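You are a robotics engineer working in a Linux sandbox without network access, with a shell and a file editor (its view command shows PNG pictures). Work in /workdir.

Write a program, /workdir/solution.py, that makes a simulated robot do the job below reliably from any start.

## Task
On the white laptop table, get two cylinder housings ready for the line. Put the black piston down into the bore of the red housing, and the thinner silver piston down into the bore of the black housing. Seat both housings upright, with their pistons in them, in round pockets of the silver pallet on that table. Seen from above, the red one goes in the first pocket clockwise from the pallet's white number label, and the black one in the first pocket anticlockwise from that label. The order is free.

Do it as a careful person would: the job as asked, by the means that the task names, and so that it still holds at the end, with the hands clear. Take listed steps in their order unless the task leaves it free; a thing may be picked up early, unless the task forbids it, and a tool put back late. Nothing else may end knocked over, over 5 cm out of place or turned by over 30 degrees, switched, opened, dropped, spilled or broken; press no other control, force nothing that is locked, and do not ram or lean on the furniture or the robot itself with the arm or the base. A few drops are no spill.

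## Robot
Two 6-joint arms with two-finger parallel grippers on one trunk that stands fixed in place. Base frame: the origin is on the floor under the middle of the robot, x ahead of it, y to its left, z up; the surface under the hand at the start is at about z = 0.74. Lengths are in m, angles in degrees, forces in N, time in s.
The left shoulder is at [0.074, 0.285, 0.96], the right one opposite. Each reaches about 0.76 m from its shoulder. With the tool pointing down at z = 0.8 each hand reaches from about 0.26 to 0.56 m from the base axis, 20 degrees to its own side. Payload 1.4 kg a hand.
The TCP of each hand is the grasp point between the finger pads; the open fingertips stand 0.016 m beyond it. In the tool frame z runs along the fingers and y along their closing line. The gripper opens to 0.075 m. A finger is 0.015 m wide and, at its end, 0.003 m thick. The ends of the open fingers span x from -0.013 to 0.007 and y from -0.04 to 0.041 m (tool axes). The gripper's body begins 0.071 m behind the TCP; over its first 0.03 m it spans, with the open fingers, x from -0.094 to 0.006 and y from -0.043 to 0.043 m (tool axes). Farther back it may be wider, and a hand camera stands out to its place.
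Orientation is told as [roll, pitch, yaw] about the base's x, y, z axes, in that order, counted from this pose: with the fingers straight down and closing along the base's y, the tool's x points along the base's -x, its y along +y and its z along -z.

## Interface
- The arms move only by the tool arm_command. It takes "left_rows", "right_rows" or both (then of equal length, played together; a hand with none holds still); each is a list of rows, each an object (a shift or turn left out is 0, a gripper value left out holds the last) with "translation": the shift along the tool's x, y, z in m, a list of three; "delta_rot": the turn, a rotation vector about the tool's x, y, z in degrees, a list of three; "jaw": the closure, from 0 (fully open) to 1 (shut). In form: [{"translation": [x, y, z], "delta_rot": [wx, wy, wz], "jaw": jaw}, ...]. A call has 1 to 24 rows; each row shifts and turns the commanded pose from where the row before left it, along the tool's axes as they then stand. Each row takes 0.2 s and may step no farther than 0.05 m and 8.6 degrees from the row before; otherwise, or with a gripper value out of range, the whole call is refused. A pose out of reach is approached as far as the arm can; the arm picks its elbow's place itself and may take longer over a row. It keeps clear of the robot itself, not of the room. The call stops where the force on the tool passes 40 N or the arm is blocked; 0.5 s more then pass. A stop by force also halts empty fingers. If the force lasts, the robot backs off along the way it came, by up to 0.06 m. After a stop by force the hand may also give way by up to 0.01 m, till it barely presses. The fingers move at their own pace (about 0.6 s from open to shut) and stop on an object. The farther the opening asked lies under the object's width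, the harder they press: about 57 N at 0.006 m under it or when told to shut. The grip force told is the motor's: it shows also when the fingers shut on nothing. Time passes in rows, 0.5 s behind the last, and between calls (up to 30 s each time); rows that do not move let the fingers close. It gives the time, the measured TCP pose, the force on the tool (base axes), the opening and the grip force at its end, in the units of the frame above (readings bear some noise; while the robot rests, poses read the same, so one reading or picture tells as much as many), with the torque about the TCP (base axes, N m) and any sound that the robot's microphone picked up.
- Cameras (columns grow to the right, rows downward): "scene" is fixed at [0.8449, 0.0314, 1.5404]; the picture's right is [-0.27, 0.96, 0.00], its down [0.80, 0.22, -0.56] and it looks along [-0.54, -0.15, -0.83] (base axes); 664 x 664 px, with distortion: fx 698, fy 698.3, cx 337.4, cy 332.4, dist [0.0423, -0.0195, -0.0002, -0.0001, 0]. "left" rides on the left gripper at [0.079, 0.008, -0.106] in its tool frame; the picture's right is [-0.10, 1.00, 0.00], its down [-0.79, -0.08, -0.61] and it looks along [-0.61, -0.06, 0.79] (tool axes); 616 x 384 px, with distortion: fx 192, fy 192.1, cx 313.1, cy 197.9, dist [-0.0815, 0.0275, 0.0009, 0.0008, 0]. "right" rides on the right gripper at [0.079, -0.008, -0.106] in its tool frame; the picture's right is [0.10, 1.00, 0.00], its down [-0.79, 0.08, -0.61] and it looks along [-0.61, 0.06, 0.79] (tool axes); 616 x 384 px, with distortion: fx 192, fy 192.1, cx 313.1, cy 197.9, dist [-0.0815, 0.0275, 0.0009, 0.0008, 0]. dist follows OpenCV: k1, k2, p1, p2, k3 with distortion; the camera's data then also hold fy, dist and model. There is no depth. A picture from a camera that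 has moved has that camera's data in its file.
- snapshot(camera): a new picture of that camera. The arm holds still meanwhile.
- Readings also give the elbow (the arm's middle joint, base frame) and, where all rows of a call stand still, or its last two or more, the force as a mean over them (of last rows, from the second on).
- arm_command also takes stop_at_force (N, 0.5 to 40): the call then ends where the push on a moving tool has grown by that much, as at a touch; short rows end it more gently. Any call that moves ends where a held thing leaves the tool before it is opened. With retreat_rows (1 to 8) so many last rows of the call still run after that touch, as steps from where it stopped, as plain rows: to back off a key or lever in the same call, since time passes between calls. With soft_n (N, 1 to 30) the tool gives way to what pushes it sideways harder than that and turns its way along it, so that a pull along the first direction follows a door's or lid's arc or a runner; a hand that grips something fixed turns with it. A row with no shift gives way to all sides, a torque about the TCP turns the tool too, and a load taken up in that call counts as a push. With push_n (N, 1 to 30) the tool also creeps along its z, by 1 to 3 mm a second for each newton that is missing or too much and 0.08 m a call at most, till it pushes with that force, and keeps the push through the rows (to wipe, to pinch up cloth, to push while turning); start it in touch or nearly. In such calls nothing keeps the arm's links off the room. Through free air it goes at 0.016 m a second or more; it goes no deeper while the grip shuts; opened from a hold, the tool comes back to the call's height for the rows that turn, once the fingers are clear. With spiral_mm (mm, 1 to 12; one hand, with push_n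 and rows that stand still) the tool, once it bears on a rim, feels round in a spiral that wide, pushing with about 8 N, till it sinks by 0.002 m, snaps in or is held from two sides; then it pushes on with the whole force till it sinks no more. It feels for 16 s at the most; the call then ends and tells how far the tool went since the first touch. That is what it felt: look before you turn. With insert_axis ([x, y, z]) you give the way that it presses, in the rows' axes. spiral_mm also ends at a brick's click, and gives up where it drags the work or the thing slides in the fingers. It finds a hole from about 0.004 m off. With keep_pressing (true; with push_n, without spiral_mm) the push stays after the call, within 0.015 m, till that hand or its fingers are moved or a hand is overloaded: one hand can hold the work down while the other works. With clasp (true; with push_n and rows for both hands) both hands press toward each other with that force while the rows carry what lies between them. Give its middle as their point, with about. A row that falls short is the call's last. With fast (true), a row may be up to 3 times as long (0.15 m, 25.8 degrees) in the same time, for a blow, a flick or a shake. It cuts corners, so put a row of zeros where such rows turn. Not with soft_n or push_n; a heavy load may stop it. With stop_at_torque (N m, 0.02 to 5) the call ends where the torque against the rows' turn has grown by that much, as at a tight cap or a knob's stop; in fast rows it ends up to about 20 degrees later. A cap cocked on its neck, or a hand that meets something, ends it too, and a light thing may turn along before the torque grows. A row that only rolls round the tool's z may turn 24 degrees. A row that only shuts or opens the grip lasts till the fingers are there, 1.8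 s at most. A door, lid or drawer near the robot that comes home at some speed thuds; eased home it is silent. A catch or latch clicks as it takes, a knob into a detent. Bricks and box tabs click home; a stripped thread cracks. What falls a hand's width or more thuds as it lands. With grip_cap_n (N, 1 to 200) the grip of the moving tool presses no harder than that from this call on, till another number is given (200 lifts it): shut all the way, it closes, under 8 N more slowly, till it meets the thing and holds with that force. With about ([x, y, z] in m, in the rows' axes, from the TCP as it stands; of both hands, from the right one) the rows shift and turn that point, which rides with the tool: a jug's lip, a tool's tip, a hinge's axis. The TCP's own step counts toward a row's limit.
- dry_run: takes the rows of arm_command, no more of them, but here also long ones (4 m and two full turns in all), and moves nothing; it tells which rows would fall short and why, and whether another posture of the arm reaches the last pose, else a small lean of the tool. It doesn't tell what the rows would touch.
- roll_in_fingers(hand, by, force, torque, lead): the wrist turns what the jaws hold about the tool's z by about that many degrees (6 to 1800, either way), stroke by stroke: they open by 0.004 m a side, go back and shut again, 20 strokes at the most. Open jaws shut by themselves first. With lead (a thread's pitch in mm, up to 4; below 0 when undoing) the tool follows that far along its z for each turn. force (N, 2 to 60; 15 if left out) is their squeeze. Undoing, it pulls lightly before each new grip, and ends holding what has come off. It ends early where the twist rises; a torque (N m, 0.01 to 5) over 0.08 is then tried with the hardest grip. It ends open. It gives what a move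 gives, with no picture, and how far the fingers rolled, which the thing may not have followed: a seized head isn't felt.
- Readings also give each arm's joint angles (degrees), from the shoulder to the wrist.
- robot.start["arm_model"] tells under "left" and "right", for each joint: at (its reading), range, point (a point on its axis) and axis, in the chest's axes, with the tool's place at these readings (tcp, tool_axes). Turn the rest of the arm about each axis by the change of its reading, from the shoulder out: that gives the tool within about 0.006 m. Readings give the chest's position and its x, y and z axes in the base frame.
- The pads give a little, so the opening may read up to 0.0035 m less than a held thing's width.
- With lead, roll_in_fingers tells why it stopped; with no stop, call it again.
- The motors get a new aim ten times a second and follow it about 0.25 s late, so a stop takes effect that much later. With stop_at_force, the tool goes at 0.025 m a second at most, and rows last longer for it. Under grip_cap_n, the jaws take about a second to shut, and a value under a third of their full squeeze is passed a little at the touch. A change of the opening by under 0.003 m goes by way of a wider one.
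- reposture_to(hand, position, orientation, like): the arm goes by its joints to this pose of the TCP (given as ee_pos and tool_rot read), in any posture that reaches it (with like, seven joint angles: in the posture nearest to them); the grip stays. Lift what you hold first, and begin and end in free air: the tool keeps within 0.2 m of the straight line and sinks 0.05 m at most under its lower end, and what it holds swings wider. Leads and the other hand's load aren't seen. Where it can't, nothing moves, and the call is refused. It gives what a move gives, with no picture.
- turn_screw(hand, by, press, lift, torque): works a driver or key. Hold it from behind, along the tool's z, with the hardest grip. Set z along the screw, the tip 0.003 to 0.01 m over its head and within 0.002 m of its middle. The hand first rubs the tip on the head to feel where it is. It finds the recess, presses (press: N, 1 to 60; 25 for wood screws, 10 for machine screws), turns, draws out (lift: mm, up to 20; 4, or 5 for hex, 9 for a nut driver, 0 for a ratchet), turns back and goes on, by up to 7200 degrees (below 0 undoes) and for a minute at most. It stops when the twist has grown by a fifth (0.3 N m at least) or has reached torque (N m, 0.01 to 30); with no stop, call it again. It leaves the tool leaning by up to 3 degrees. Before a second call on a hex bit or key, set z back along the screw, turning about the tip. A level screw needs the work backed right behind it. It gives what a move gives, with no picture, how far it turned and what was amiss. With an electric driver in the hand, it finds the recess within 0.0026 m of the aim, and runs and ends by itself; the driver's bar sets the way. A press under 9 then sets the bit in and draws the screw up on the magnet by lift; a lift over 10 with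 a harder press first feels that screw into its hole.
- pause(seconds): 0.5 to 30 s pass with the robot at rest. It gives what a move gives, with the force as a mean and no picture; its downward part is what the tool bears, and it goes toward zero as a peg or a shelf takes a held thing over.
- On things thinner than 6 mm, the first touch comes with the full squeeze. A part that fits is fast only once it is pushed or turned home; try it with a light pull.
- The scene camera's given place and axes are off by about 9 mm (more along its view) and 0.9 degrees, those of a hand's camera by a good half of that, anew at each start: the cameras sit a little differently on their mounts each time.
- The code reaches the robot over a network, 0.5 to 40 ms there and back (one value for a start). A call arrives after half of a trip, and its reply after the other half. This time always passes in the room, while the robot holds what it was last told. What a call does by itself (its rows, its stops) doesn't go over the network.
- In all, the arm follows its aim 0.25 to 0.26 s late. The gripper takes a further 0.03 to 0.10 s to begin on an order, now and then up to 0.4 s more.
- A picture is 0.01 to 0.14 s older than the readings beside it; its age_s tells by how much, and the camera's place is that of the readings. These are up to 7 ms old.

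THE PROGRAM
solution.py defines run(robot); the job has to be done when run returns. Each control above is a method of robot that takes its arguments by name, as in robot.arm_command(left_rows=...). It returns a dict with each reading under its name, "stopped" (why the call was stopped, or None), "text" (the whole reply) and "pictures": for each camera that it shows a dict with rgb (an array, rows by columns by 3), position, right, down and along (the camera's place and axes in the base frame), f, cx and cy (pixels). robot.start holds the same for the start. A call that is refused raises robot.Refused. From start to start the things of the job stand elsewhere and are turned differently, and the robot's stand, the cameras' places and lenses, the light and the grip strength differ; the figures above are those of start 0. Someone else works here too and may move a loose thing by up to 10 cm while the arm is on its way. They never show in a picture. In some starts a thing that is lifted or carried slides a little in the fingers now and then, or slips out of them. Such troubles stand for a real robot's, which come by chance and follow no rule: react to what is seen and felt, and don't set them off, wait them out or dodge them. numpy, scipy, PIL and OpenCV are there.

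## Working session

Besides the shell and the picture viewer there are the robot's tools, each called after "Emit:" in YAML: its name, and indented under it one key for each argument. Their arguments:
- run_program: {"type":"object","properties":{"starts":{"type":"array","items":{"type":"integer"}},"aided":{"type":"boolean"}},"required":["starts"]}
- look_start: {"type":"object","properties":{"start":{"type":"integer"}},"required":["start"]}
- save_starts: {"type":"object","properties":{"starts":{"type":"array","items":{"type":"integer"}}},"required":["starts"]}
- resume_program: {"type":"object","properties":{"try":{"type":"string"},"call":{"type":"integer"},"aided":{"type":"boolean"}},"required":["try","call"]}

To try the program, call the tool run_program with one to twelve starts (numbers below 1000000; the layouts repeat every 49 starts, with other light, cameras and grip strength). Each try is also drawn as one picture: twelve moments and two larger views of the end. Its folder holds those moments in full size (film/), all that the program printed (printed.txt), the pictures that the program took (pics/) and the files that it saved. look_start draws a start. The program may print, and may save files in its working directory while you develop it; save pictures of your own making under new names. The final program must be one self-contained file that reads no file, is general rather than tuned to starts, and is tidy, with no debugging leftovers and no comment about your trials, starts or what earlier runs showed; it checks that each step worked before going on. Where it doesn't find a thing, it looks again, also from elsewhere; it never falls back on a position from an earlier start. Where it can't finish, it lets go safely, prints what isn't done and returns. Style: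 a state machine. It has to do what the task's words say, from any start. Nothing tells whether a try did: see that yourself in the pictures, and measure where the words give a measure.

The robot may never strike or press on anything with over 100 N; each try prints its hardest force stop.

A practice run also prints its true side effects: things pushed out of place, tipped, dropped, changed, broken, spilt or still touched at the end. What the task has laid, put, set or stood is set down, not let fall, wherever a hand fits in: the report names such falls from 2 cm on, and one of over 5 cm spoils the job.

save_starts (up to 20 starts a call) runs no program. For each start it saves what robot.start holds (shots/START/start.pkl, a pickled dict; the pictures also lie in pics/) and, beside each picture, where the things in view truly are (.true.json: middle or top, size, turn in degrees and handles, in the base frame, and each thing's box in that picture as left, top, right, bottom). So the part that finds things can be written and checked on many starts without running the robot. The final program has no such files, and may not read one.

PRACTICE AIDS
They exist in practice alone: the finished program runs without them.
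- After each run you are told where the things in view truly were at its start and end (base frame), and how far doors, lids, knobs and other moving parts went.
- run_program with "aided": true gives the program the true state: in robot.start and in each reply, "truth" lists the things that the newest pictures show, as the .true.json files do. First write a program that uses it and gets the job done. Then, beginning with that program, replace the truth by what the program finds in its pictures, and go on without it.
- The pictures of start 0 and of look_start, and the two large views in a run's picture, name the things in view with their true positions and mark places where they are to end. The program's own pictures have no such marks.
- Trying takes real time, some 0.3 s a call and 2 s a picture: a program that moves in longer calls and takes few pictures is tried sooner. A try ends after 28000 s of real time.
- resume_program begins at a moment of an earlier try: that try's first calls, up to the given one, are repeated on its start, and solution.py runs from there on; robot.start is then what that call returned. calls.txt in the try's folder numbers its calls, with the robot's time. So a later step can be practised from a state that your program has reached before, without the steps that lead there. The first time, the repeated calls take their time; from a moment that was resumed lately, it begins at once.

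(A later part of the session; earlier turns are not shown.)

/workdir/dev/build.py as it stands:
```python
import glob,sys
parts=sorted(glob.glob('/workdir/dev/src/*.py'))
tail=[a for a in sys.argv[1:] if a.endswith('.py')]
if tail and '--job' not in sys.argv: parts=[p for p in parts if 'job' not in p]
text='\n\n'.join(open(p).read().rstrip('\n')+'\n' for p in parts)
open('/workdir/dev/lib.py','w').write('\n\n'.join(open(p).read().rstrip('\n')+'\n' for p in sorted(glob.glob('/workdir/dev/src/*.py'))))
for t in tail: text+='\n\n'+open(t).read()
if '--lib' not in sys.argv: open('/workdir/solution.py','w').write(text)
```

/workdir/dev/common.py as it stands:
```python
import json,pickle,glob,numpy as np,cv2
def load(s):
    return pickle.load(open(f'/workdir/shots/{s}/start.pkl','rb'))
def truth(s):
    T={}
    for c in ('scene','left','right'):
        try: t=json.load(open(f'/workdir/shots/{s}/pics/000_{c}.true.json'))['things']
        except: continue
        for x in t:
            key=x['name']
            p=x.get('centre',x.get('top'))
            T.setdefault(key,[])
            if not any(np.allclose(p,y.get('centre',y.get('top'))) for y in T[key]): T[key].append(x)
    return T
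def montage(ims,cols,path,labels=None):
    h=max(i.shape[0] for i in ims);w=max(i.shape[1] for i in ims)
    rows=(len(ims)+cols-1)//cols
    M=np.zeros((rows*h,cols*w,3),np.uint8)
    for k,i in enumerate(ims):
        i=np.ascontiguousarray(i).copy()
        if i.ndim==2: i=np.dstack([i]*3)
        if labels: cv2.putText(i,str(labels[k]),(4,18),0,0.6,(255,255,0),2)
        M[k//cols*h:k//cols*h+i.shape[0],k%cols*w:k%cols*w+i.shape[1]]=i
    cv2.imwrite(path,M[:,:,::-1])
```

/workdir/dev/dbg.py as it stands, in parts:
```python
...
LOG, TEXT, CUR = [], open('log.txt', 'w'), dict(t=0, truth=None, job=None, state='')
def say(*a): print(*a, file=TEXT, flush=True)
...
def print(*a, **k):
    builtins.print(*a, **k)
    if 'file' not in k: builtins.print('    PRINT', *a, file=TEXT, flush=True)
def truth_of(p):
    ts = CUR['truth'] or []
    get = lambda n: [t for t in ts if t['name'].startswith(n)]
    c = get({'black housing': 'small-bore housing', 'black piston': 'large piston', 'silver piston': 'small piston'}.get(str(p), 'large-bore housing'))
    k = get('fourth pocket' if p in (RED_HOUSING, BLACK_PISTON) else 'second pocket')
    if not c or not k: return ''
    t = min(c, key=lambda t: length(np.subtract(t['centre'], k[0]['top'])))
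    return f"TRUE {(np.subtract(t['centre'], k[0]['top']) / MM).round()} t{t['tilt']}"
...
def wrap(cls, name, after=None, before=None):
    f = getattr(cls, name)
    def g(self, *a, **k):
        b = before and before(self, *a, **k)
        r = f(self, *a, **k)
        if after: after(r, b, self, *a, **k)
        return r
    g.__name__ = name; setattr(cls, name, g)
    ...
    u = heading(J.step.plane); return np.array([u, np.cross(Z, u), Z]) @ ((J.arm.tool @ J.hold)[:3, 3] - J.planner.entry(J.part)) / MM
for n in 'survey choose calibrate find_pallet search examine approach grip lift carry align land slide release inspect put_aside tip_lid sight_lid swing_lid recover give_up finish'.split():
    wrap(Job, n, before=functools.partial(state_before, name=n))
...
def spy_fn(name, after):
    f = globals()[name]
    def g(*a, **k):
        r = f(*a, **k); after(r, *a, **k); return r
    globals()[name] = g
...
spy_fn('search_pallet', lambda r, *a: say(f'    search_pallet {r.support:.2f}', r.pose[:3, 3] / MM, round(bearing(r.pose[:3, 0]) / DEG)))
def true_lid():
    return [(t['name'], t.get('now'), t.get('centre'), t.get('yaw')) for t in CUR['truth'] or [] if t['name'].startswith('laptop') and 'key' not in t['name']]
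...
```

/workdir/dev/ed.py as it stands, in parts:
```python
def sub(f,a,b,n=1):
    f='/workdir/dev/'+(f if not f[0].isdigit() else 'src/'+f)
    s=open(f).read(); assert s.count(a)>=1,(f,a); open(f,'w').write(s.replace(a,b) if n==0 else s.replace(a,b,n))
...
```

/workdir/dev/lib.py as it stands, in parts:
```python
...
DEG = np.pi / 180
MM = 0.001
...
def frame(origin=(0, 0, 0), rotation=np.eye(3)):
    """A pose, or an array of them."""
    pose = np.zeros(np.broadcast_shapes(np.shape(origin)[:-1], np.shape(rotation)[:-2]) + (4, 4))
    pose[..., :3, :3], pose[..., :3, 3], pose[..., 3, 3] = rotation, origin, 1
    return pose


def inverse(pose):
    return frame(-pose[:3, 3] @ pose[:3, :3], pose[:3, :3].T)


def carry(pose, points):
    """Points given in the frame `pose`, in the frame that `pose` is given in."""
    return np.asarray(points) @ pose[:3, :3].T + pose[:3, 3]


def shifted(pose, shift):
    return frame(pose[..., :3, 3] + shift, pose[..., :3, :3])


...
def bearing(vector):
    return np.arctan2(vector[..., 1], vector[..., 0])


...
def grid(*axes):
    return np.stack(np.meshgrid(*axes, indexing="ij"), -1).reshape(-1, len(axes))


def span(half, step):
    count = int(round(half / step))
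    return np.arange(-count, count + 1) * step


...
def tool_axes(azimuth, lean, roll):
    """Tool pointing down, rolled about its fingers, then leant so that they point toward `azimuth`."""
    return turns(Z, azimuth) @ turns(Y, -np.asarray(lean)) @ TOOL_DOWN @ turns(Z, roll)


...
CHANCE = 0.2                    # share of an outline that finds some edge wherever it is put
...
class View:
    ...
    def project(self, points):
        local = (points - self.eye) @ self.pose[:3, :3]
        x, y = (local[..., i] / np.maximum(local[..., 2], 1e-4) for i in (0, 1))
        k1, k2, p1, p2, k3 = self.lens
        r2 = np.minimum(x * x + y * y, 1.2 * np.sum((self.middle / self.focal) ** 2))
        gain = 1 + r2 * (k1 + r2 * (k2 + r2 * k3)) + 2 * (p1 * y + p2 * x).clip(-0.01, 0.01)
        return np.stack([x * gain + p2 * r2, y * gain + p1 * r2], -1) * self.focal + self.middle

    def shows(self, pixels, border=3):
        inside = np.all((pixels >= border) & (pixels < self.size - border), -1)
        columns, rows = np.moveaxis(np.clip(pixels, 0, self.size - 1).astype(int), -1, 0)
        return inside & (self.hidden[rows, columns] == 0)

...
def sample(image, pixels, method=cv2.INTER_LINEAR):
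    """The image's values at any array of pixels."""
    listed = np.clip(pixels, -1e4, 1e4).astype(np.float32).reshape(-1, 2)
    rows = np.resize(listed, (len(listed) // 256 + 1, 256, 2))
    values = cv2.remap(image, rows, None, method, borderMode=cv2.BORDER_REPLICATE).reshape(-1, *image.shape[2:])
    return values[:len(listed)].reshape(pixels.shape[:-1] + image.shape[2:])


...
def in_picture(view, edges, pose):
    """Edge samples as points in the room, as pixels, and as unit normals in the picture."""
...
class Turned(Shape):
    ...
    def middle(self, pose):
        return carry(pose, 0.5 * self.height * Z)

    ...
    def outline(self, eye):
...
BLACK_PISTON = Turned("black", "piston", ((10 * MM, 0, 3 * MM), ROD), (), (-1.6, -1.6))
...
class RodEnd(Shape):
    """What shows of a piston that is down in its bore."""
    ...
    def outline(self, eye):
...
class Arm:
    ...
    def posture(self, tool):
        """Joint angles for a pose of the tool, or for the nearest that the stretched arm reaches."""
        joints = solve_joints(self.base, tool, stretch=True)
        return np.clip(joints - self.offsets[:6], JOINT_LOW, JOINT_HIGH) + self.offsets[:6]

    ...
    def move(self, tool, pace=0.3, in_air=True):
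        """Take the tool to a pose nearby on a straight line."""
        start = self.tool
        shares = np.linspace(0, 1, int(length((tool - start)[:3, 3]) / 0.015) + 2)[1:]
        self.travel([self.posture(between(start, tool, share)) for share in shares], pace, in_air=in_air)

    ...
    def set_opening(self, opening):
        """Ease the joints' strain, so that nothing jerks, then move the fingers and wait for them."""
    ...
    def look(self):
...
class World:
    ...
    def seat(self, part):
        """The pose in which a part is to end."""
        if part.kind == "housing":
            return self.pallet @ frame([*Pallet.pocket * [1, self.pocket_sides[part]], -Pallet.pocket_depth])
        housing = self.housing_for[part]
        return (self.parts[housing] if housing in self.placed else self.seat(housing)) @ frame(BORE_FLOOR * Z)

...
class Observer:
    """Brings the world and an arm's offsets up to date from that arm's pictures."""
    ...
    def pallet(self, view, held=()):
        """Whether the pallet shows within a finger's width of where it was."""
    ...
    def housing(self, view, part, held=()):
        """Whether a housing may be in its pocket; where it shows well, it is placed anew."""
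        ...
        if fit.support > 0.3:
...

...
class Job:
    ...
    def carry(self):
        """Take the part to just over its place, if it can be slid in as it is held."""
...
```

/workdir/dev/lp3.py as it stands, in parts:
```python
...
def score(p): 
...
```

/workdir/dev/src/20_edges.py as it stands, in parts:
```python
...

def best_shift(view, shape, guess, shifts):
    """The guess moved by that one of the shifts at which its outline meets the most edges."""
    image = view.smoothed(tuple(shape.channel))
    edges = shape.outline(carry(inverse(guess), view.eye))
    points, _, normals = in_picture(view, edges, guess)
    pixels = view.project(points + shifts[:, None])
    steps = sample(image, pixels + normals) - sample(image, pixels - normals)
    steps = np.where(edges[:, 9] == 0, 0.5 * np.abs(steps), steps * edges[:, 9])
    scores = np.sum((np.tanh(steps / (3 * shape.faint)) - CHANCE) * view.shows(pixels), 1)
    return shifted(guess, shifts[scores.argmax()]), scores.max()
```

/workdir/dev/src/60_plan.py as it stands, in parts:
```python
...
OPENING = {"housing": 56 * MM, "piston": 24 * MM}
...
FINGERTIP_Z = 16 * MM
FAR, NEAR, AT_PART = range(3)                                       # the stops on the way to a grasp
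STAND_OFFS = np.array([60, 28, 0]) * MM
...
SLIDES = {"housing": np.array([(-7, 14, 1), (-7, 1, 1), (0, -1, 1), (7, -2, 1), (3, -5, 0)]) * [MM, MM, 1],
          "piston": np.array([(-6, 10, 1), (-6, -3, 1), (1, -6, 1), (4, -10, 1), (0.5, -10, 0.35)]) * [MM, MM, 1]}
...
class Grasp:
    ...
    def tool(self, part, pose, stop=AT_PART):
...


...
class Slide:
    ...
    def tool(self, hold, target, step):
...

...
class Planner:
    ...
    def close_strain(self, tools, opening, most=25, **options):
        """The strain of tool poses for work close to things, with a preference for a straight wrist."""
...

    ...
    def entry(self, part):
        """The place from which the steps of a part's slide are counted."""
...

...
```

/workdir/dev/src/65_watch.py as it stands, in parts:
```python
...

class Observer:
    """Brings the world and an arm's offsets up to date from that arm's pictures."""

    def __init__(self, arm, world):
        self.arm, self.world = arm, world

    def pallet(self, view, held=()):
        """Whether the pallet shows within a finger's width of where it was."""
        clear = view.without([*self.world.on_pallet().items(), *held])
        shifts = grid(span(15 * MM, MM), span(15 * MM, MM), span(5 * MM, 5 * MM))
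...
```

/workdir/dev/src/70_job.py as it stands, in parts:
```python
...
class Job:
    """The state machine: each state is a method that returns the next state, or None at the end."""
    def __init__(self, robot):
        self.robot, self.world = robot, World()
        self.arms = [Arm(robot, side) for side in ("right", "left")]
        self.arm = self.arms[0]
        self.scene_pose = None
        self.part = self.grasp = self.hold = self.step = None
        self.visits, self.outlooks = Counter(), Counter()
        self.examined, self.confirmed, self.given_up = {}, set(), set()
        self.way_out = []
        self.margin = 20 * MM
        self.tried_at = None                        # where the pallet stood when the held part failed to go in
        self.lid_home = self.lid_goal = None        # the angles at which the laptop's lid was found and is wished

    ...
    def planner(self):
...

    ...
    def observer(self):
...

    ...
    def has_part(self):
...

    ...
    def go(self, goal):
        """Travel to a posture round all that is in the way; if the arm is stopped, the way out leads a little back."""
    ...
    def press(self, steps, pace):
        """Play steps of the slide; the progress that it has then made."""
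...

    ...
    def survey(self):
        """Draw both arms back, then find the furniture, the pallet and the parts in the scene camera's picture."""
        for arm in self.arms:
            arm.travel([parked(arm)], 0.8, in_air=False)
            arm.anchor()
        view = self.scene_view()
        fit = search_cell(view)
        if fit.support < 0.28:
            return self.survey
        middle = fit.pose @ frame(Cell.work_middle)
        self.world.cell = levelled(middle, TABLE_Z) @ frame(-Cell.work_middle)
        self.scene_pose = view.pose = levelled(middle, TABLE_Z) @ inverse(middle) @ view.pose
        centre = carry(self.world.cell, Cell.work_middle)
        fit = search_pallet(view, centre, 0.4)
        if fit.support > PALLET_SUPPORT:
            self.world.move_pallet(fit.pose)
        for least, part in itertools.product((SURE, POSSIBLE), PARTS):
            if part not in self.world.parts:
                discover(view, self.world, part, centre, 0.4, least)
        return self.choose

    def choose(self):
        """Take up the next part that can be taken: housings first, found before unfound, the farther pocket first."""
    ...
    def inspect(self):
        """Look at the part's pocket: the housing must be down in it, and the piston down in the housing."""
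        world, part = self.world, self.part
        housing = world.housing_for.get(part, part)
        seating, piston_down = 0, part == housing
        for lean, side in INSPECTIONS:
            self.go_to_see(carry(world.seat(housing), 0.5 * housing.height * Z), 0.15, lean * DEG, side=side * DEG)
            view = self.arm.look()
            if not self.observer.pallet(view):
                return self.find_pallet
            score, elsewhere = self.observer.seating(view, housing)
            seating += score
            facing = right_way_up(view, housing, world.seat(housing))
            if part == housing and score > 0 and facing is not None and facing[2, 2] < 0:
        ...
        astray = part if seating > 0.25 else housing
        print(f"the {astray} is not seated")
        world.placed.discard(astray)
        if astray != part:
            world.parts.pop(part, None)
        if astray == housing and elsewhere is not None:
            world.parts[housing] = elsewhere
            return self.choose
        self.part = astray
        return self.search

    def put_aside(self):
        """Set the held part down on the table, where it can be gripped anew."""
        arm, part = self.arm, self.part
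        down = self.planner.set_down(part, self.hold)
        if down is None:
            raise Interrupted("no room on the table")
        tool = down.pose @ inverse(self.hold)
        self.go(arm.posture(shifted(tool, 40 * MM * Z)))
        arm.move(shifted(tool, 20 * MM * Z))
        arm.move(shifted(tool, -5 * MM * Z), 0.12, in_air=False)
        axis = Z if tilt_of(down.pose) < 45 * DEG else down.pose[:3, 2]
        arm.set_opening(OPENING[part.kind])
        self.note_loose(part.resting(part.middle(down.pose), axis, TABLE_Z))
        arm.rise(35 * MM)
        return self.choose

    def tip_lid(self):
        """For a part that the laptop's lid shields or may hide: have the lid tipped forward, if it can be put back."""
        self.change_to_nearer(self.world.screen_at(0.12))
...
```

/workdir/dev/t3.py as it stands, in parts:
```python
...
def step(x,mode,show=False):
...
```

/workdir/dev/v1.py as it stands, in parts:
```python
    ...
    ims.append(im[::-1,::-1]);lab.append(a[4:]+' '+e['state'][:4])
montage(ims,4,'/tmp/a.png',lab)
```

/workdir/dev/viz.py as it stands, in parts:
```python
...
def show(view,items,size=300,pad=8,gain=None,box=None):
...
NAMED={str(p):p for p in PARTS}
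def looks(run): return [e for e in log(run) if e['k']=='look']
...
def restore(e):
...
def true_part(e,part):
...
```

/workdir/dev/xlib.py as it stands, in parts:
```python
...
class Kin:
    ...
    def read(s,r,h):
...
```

```bash
cd /workdir/dev; python build.py --lib >/dev/null; python build.py dbg.py --job > /dev/null; cat > lo1.py <<'EOF'
from viz import *
import sys
def scores(view, shape, guess, shifts):
    image = view.smoothed(tuple(shape.channel))
    edges = shape.outline(carry(inverse(guess), view.eye))
    points, _, normals = in_picture(view, edges, guess)
    pixels = view.project(points + shifts[:, None])
    steps = sample(image, pixels + normals) - sample(image, pixels - normals)
    steps = np.where(edges[:, 9] == 0, 0.5 * np.abs(steps), steps * edges[:, 9])
    return np.sum((np.tanh(steps / (3 * shape.faint)) - CHANCE) * view.shows(pixels), 1)
S=grid(span(14*MM,MM),span(14*MM,MM),np.arange(-3,26)*MM)
ims=[]
for run in sys.argv[1:]:
    try: L=looks(run)
    except Exception as ex: print(run,ex); continue
    groups=[];cur=[]
    for e in L:
        if e['state']=='inspect' and 'piston' in e['part']: cur.append(e)
        else:
            if len(cur)>=4: groups.append(cur[:4])
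            cur=[]
    for g in groups:
        tot=0;part=NAMED[g[0]['part']];V=[]
        for e in g:
            A,W,v=restore(e);O=Observer(A,W);O.pallet(v);O.housing(v,W.housing_for[part])
            tot=tot+scores(v,RodEnd(part),W.seat(part),S);V.append((v,W.seat(part)))
        t=true_part(e,part);h=true_part(e,W.housing_for[part])
        print(run,g[0]['n'],part,'best',S[tot.argmax()]/MM,round(tot.max()/4,1),'true mid',t and h and (np.subtract(t['centre'],h['centre'])/MM-[0,0,2.5]),t and t['tilt'])
        ims+=[show(v,[(RodEnd(part),shifted(s,S[tot.argmax()]))],200,box=(*v.project(carry(s,[[0,0,.025]]))[0],45)) for v,s in V]
rows=[np.hstack(ims[i:i+4]) for i in range(0,len(ims),4)]
if len(rows)%2: rows.append(0*rows[0])
cv2.imwrite('/tmp/a.png',np.hstack([np.vstack(rows[:len(rows)//2]),np.vstack(rows[len(rows)//2:])])[...,::-1])
EOF
python lo1.py 046_start289 034_start202 033_start189 021_start47 022_start25 022_start27 022_start28 022_start32 022_start34
```

```text
046_start289 28 silver piston best [3. 2. 5.] 12.3 true mid [2.  2.  6.5] 18
034_start202 [Errno 2] No such file or directory: '/workdir/runs/034_start202/log.pkl'
033_start189 [Errno 2] No such file or directory: '/workdir/runs/033_start189/log.pkl'
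021_start47 [Errno 2] No such file or directory: '/workdir/runs/021_start47/log.pkl'
022_start25 [Errno 2] No such file or directory: '/workdir/runs/022_start25/log.pkl'
022_start27 [Errno 2] No such file or directory: '/workdir/runs/022_start27/log.pkl'
022_start28 [Errno 2] No such file or directory: '/workdir/runs/022_start28/log.pkl'
022_start32 [Errno 2] No such file or directory: '/workdir/runs/022_start32/log.pkl'
022_start34 [Errno 2] No such file or directory: '/workdir/runs/022_start34/log.pkl'
```

View /tmp/a.png

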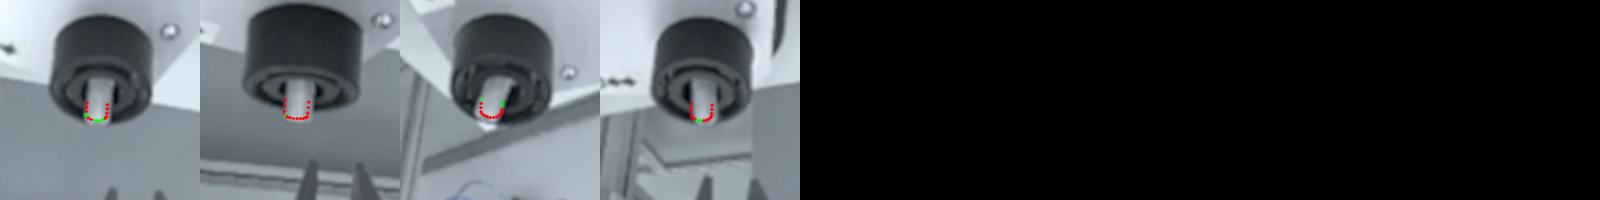

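```bash
cd /workdir/dev; cat force.py; df -h /workdir | tail -1; du -sh ../runs
```

```text
# ---- forced faults (development only): spoil the first slide of each piston
FORCED = set()
_slide = Job.slide
def slide(J):
    if J.part.kind != 'piston' or J.part in FORCED: return _slide(J)
    FORCED.add(J.part); mode = int(abs(J.world.pallet[0, 3]) * 1e6) % 3
    if J.part == BLACK_PISTON and mode < 2:
        say('    FORCED deep')
        *_, middle, far_wall, home = SLIDES['piston']
        J.press([middle, far_wall], .06); J.press([home], .2)
        J.arm.travel([J.arm.posture(J.step.tool(J.hold, J.planner.entry(J.part), (0, -finger_height(J.hold) - 7 * MM, .35)))], .1, IN_PLANE, in_air=False)
        say('    deep', off(J), finger_height(J.hold) / MM)
    else:
        say('    FORCED rim', mode)
        J.press([np.array([(-6, -3, 0), (-2.5, -3, 1), (-9, -3, .5)][mode]) * [MM, MM, 1]], .1)
    J.let_go(J.world.seat(J.part), RELEASE['piston'])
    return J.inspect
Job.slide = slide
wrap(Arm, 'set_opening', lambda r, b, A, o: o == RELEASE['piston'] and say(f'    opened to {A.width/MM:.1f}'))
/dev/vda        252G  8.6G   73G  11% /
6.8G	../runs
```

```bash
cd /workdir/dev; sed -n 290,406p src/60_plan.py; sed -n 55,130p src/55_world.py
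```

```text
        strokes = Stroke(tool_axes(-90 * DEG, leans, sides * 90 * DEG), on_tool + np.outer(sides - 1, on_tool * Y),
                         on_lid + np.outer(along, X))
        tools = [strokes.tool(self.world.cell, angle, clear)
                 for angle in np.linspace(start - way * LID_PLAY, goal, 5) for clear in (0, STAND_OFFS[FAR])]
        costs = self.close_strain(np.array(tools), FULL_OPEN, without=[Screen], near_lid=True).max(0) + 10 * leans ** 2
        best = costs.argmin()
        if np.isfinite(costs[best]):
            return Stroke(strokes.axes[best], strokes.on_tool[best], strokes.on_lid[best])
        return None

    def blindness(self, tools, place, opening):
        """For each pose of the tool, the share of a small thing at a place that the hand's camera would not see."""
        in_tool = (ball(place, 8 * MM) - tools[:, None, :3, 3]) @ tools[:, :3, :3]
        behind_things = screened(self.world.obstacles(), (tools @ self.arm.mount)[:, :3, 3], place)
        return np.maximum(behind_things, 1 - self.arm.would_show(in_tool, opening).mean(-1))

    def brushing(self, part, motions):
        """For each motion of a part from where it rests, the cost of how much nearer that brings it to other things."""
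        foot = carry(self.world.parts[part], 0.5 * part.cylinders[0][2] * Z)
        moved = motions[..., :3, :3] @ foot + motions[..., :3, 3]
        near = [solid for solid in self.world.obstacles([part]) if solid.distance(foot) < 0.15]
        nearer = [min(solid.distance(foot), part.radius + 4 * MM) - solid.distance(moved) for solid in [TABLE, *near]]
        return 3 * (np.max(nearer, 0).clip(0) / (4 * MM)) ** 2

    def grasp_costs(self, part, grasps, most=25):
        """What each of an array of grasps costs at the part, on the way in and out, for a poor view and if skew."""
        pose, opening = self.world.parts[part], OPENING[part.kind]
        strain = functools.partial(self.close_strain, most=most, without=[part], near_lid=True)
        costs = strain(grasps.tool(part, pose), opening)
        if part.kind == "piston":
            costs[np.digitize(lean_of(pose[:3, 2] @ grasps.axes), CLEAR_OF_DISC) != 1] = np.inf
        left = np.isfinite(costs)
        if left.any():
            far, near, at_part = (grasps.tool(part, pose, stop)[left] for stop in (FAR, NEAR, AT_PART))
            way_in = np.array([between(at_part, near, 0.5), *(between(near, far, third / 3) for third in range(3))])
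            costs[left] = (np.maximum(costs[left], strain(at_part, part.grip_width))
                           + 0.7 * strain(way_in, opening).max(0) + 0.3 * strain(far, opening, near_lid=False)
                           + self.brushing(part, np.r_[way_in, far[None]] @ np.linalg.inv(at_part)).max(0)
                           + 1.5 * self.blindness(near, part.middle(pose), opening)
                           + 12 * self.blindness(far, part.middle(pose), opening))
        for failed in self.world.failed_grips[part]:
            costs += 1.5 * np.exp(4 * (np.sum(grasps.axes * failed, (1, 2)) - 3))
        return costs + skew_cost(part, np.arcsin(grasps.axes[:, :, 1] @ pose[:3, 2]))

    def grasps(self, part, skew):
        """For each lean at which a part can be taken, the best straight grasp whose closing line is so skew to it."""
        pose, found = self.world.parts[part], {}
        aside, leans, skews = grid(span(175 * DEG, 7 * DEG), span(145 * DEG, 5 * DEG), sorted({-skew, skew})).T
        spins = bearing(pose[:3, 3] - self.arm.base) + aside
        axes = upright_to(pose[:3, 2]) @ turns(Z, spins) @ turns(X, skews) @ tool_axes(0, leans, 0)
        downward = axes[:, 2, 2] < -0.45
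        axes, leans = axes[downward, None], leans[downward]
        for (bite, shallow), slant in itertools.product(((6 * MM, 0), (3 * MM, 1.5)), (0, 3)):
            away = unit(Z - slant * axes[..., 2] - axes[..., 1] * axes[..., 2:, 1])
            stops = frame(STAND_OFFS[:, None] * away - axes[..., 2] * (FINGERTIP_Z - bite), axes)
            costs = self.grasp_costs(part, Grasp(0, stops)) + shallow + 0.07 * slant
            for index in np.flatnonzero(np.isfinite(costs)):
                if leans[index] not in found or costs[index] < found[leans[index]].cost:
                    found[leans[index]] = Grasp(costs[index], stops[index])
        return sorted(found.values(), key=lambda grasp: grasp.cost)

    def bent_grasps(self, part, choices):
        """The grasps and bent ways in that rows of choices, within BENT_GRASP, stand for; each with its cost."""
        azimuth, lean, roll, off_middle, bite, slant = choices[:, :6].T
        axes = tool_axes(azimuth, lean, roll)
        at_part = frame(-off_middle[:, None] * axes[..., 0] - (FINGERTIP_Z - bite)[:, None] * axes[..., 2], axes)
        near = shifted(at_part, -STAND_OFFS[NEAR] * (axes @ turns(Y, slant))[..., 2])
        grasps = Grasp(0, np.stack([twisted(near, choices[:, 6:]), near, at_part], 1))
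        costs = self.grasp_costs(part, grasps, np.inf)
        costs += 0.5 * (6 * MM - bite) / MM + (off_middle / (4 * MM)) ** 2 + np.sum(choices[:, 9:] ** 2, 1) / 0.3
        return replace(grasps, cost=costs)

    def bent_grasp(self, part, seed):
        """A grasp for a narrow place, found by scattering tries ever more closely round the best ones so far."""
        random, (low, high) = np.random.default_rng(seed), BENT_GRASP.T
        choices = random.uniform(low, high, (40000, len(low)))
        for spread in np.geomspace(0.15, 0.01, 30):
            grasps = self.bent_grasps(part, choices)
            order = np.argsort(grasps.cost)[:25]
            steps = random.normal(0, spread, (500, len(low))) * (high - low) * (random.random((500, len(low))) < 0.35)
            choices = np.r_[choices[order], (random.choice(choices[order], 500) + steps).clip(low, high)]
        return Grasp(grasps.cost[order[0]], grasps.stops[order[0]])

    def onward(self, part, hold, detour):
        """The better of sliding a held part into its place and setting it down for a new grip, or None."""
        slide = self.slide(part, hold)
        if slide and slide.cost < detour:
            return slide
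        down = self.set_down(part, hold)
        steps = [slide, down and replace(down, cost=down.cost + detour)]
        return min(filter(None, steps), key=lambda step: step.cost, default=None)

    def with_onward(self, part, grasp, detour):
        """The grasp with the cost of the best putting down that it allows added to its own."""
        pose = self.world.parts[part]
        step = self.onward(part, squared_up(part, inverse(grasp.tool(part, pose)) @ pose), detour)
        return replace(grasp, cost=grasp.cost + (step.cost if step else np.inf))

    def grasp(self, part, detour, bent_too):
        """The grasp that is best together with the putting down that it allows; of infinite cost if none will do."""
        best, by_cost = Grasp(np.inf, None), operator.attrgetter("cost")
        for skew in SKEWS[part.kind]:
            for grasp in self.grasps(part, skew) if skew_cost(part, skew) + 1 < best.cost else []:
                if grasp.cost < best.cost:
                    best = min(best, self.with_onward(part, grasp, detour), key=by_cost)
        if bent_too and best.cost > HARD_GRASP + detour:
            grasp = min((self.bent_grasp(part, seed) for seed in range(3)), key=by_cost)
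            if grasp.cost < HOPELESS_GRASP:
                best = min(best, self.with_onward(part, grasp, detour), key=by_cost)
        return best

    def still_suits(self, grasp, part, planned):
        """Whether a grasp that was planned for one pose of a part will do for the pose that it has now."""
        pose = self.world.parts[part]
        if length(pose[:3, 3] - planned[:3, 3]) > 20 * MM or angle_between(pose[:3, 2], planned[:3, 2]) > 6 * DEG:
            return False
        return self.grasp_costs(part, replace(grasp, stops=grasp.stops[None]), np.inf)[0] < grasp.cost + 3
        return (self.parts[housing] if housing in self.placed else self.seat(housing)) @ frame(BORE_FLOOR * Z)

    def over_pallet(self, place):
        return self.pallet is not None and np.all(np.abs(carry(inverse(self.pallet), place)[:2]) < Pallet.half_size)

    def on_pallet(self):
        return {part: pose for part, pose in self.parts.items() if self.over_pallet(part.middle(pose))}

    def move_pallet(self, pose):
        """Take a new pose of the pallet; what stands on it goes with it."""
        pose = levelled(pose, Pallet.top_z)
        for part, before in self.on_pallet().items():
            self.parts[part] = pose @ inverse(self.pallet) @ before
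        self.pallet = pose

    def floor_at(self, place):
        """Height of what a part would stand on at a place; None off the table."""
        if self.over_pallet(place):
            seated = self.placed.intersection(self.pocket_sides)
            taken = any(length((self.seat(housing)[:3, 3] - place)[:2]) < housing.radius for housing in seated)
            return HOUSING_TOP_Z if taken else Pallet.top_z
        spot = tuple(map(float, carry(inverse(self.cell), place)[:2]))
        for area, height in ((Cell.laptop, Cell.laptop_height), (Cell.table, 0)):
            if cv2.pointPolygonTest(np.float32(area), spot, False) > 0:
                return TABLE_Z + height
        return None

    def furniture(self):
        """The laptop's base, plug and lead, the next station, and the robot's own beam, trunk and shoulders."""
        solids = [box(self.cell, (-370, -12, 0), (0, 250, 24)),
                  box(self.cell, (0, 152, 0), (36, 168, 30)),
                  box(self.cell, (445, -500, -200), (1200, 290, 85)),
                  box(self.trunk, (-60, -425, 825), (190, 425, 895)),
                  box(self.trunk, (-60, -60, 825), (60, 60, 1400))]
        for y in (-0.3, 0.3):
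            solids.append(Solid(self.trunk @ frame([0.06, y, 0.985]), np.array([0.07, 0.07, 0.095]), True))
        for start, end in zip(Cell.lead, Cell.lead[1:]):
            stretch = self.cell @ frame([*start, 0], turn(bearing(end - start) * Z))
            solids.append(box(stretch, (0, -4, 0), (length(end - start) / MM, 4, 15 if start[0] < 0.1 else 10)))
        return solids

    def screen_at(self, along):
        """The place half way up the laptop's screen that is so far from its near side."""
        return carry(self.cell @ self.laptop.lid, [-along, 0.11, 0])

    def lid_zone(self):
        """The space round and under the laptop's lid, which the hand enters only on the way to a grasp."""
        overhangs = self.laptop.angle > 100 * DEG
        return box(self.cell @ self.laptop.lid, (-370, -4, -14), (12, 262, 200 if overhangs else 14))

    def station_zone(self):
        """The space over the next station: its fittings stand in the arm's way there, but hide little."""
        return box(self.cell, (520, -500, 0), (1200, 290, 250))

    def obstacles(self, without=()):
        """All that stands on or over the table: the furniture, the laptop's lid, the pallet and the parts."""
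        solids = self.furniture()
        if Screen not in without:
            solids.append(box(self.cell @ self.laptop.lid, (-370, -4, -4), (0, 250, 7)))
        if self.pallet is not None:
            solids.append(box(self.pallet, (*-Pallet.half_size / MM, -41), (*Pallet.half_size / MM, 0)))
        for part, pose in self.parts.items():
            if part not in without:
                half = np.array([part.radius, part.radius, 0.5 * part.height])
                solids.append(Solid(pose @ frame(half[2] * Z), half, True))
        return solids


def ball(place, size):
    return place + size * np.r_[np.eye(3), -np.eye(3)]


def screened(solids, eyes, place, size=10 * MM):
    """For each eye, the share of a ball round a place that those solids hide which are not at the place itself."""
    others = [solid for solid in solids if solid.distance(place) > 3 * MM]
    return np.any([solid.blocks(ball(place, size), eyes[..., None, :]) for solid in others], 0).mean(-1)
```

```bash
cd /workdir/dev; cat > /tmp/e.py <<'EOF'
from ed import *
sub('20_edges.py','''def best_shift(view, shape, guess, shifts):
    """The guess moved by that one of the shifts at which its outline meets the most edges."""
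''','''def shift_scores(view, shape, guess, shifts):
    """For each shift of a guess, how many edges its outline meets."""
''')
sub('20_edges.py','''    scores = np.sum((np.tanh(steps / (3 * shape.faint)) - CHANCE) * view.shows(pixels), 1)
    return shifted''','''    return np.sum((np.tanh(steps / (3 * shape.faint)) - CHANCE) * view.shows(pixels), 1)


def best_shift(view, shape, guess, shifts):
    """The guess moved by the best of the shifts, and its score."""
    scores = shift_scores(view, shape, guess, shifts)
    return shifted''')
sub('65_watch.py','''class Observer:
''','''def lodged(piston, sights):
    """How far off its place a piston's end is, if (view, seat) pairs show it stuck aslant in the bore; else None."""
    shifts = grid(span(14 * MM, MM), span(14 * MM, MM), np.arange(-3, 26) * MM)
    scores = np.mean([shift_scores(view, RodEnd(piston), seat, shifts) for view, seat in sights], 0)
    shift = shifts[scores.argmax()]
    return shift if scores.max() > 8.5 and 1.5 * MM < shift[2] < 17 * MM else None


class Observer:
''')
sub('60_plan.py','''    def onward(self, part, hold, detour):''','''    def pinch(self, part, pose):
        """The best grasp of the very end of a piston that is in its bore; of infinite cost if none will do."""
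        aside, leans = grid(span(90 * DEG, 15 * DEG), np.arange(0, 51, 5) * DEG).T
        axes = tool_axes(bearing(pose[:3, 3] - self.arm.base) + aside, leans, 0)[:, None]
        stops = frame(STAND_OFFS[:, None] * Z - axes @ [2 * MM, 0, FINGERTIP_Z - MM], axes)
        tools = np.array([Grasp(0, stops).tool(part, pose, stop) for stop in (FAR, AT_PART)])
        costs = self.close_strain(tools, OPENING[part.kind], without=[part, self.world.housing_for[part]]).max(0)
        best = np.argmin(costs + 3 * leans)
        return Grasp(costs[best], stops[best])

    def onward(self, part, hold, detour):''')
sub('70_job.py','''        self.lid_home = self.lid_goal = None ''','''        self.lodged = None                          # how far off its place the end of a stuck piston is
        self.lid_home = self.lid_goal = None ''')
sub('70_job.py','''        seating, piston_down = 0, part == housing
''','''        seating, piston_down, sights = 0, part == housing, []
''')
sub('70_job.py','''                    return self.choose
            if seating < -0.7:''','''                    return self.choose
                sights.append((view, world.seat(part)))
            if seating < -0.7:''')
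sub('70_job.py','''        self.part = astray
        return self.search
''','''        self.part = astray
        self.lodged = lodged(part, sights) if astray != housing and len(sights) > 2 else None
        return self.search if self.lodged is None or self.visits["straighten", part] > 3 else self.straighten

    def straighten(self):
        """Pinch the end of a piston that is stuck aslant in its bore, and bring it over the middle."""
        arm, part, world = self.arm, self.part, self.world
        pinch = self.planner.pinch(part, shifted(world.seat(part), self.lodged))
        if pinch.cost == np.inf:
            return self.search
        arm.set_opening(OPENING[part.kind])
        self.go(arm.posture(pinch.tool(part, shifted(world.seat(part), self.lodged), FAR)))
        for stop in (NEAR, AT_PART):
            if not self.observer.pallet(arm.look()):
                return self.find_pallet
            arm.move(pinch.tool(part, shifted(world.seat(part), self.lodged), stop), 0.2, stop == NEAR)
        arm.set_opening(0)
        if self.has_part():
            arm.move(shifted(arm.tool, -self.lodged * [1, 1, 0]), 0.1, in_air=False)
        return self.release
''')
EOF
PYTHONPATH=.:$PYTHONPATH python /tmp/e.py
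sed -i "s/ inspect put_aside tip_lid/ inspect straighten put_aside tip_lid/" dbg.py
python - <<'EOF'
s=open('/workdir/dev/dbg.py').read()
s=s.replace("def true_lid():","spy_fn('lodged', lambda r, p, s: say('    lodged', r is not None and r / MM, truth_of(p)))\ndef true_lid():")
open('/workdir/dev/dbg.py','w').write(s)
EOF
cat > force3.py <<'EOF'
# ---- forced faults (development only): let go of each piston once while it is still tilted
FORCED = set()
_slide = Job.slide
def slide(J):
    if J.part.kind != 'piston' or J.part in FORCED: return _slide(J)
    FORCED.add(J.part); mode = int(abs(J.world.pallet[0, 3]) * 1e6) % 3
    *_, middle, far_wall, home = SLIDES['piston']
    want = (18, 22, 26)[mode] + 7 * (J.part == BLACK_PISTON)
    say('    FORCED', want)
    J.press([middle, far_wall], .06)
    J.press([np.array([1 * MM, -10 * MM, want * DEG / abs(J.step.tilt)])], .1)
    return J.release
Job.slide = slide
wrap(Arm, 'set_opening', lambda r, b, A, o: CUR['state'] == 'straighten' and say(f'    opening {A.width/MM:.1f}', (carry(A.tool, [2*MM, 0, FINGERTIP_Z]) - CUR['job'].planner.entry(CUR['job'].part)) / MM))
EOF
cat dbg.py force3.py > dbgf.py; python build.py dbgf.py --job; python lint.py; rm -rf ../runs/03[5-8]*/pics ../runs/04[1-5]*/pics
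```

```text
undefined set()
unused ['__str__']
attrs {'snapshot', 'as_matrix', 'tolist', 'mean', 'as_rotvec', 'intersection', 'suppress', 'append', 'flat', 'svd', 'argmin', 'uniform', '__name__', 'reshape', 'lstsq', 'astype', 'reposture_to', 'ravel', 'items', 'norm', 'get', 'any', 'min', 'pop', 'sum', 'argmax', 'inv', 'as_euler', 'normal', 'solve', 'sort', 'discard', 'default_rng', 'issuperset', 'clip', 'add', 'swapaxes', 'max', 'reduce', 'T', 'choice', 'arm_command', 'Refused'}
lines 2456 long 0
```

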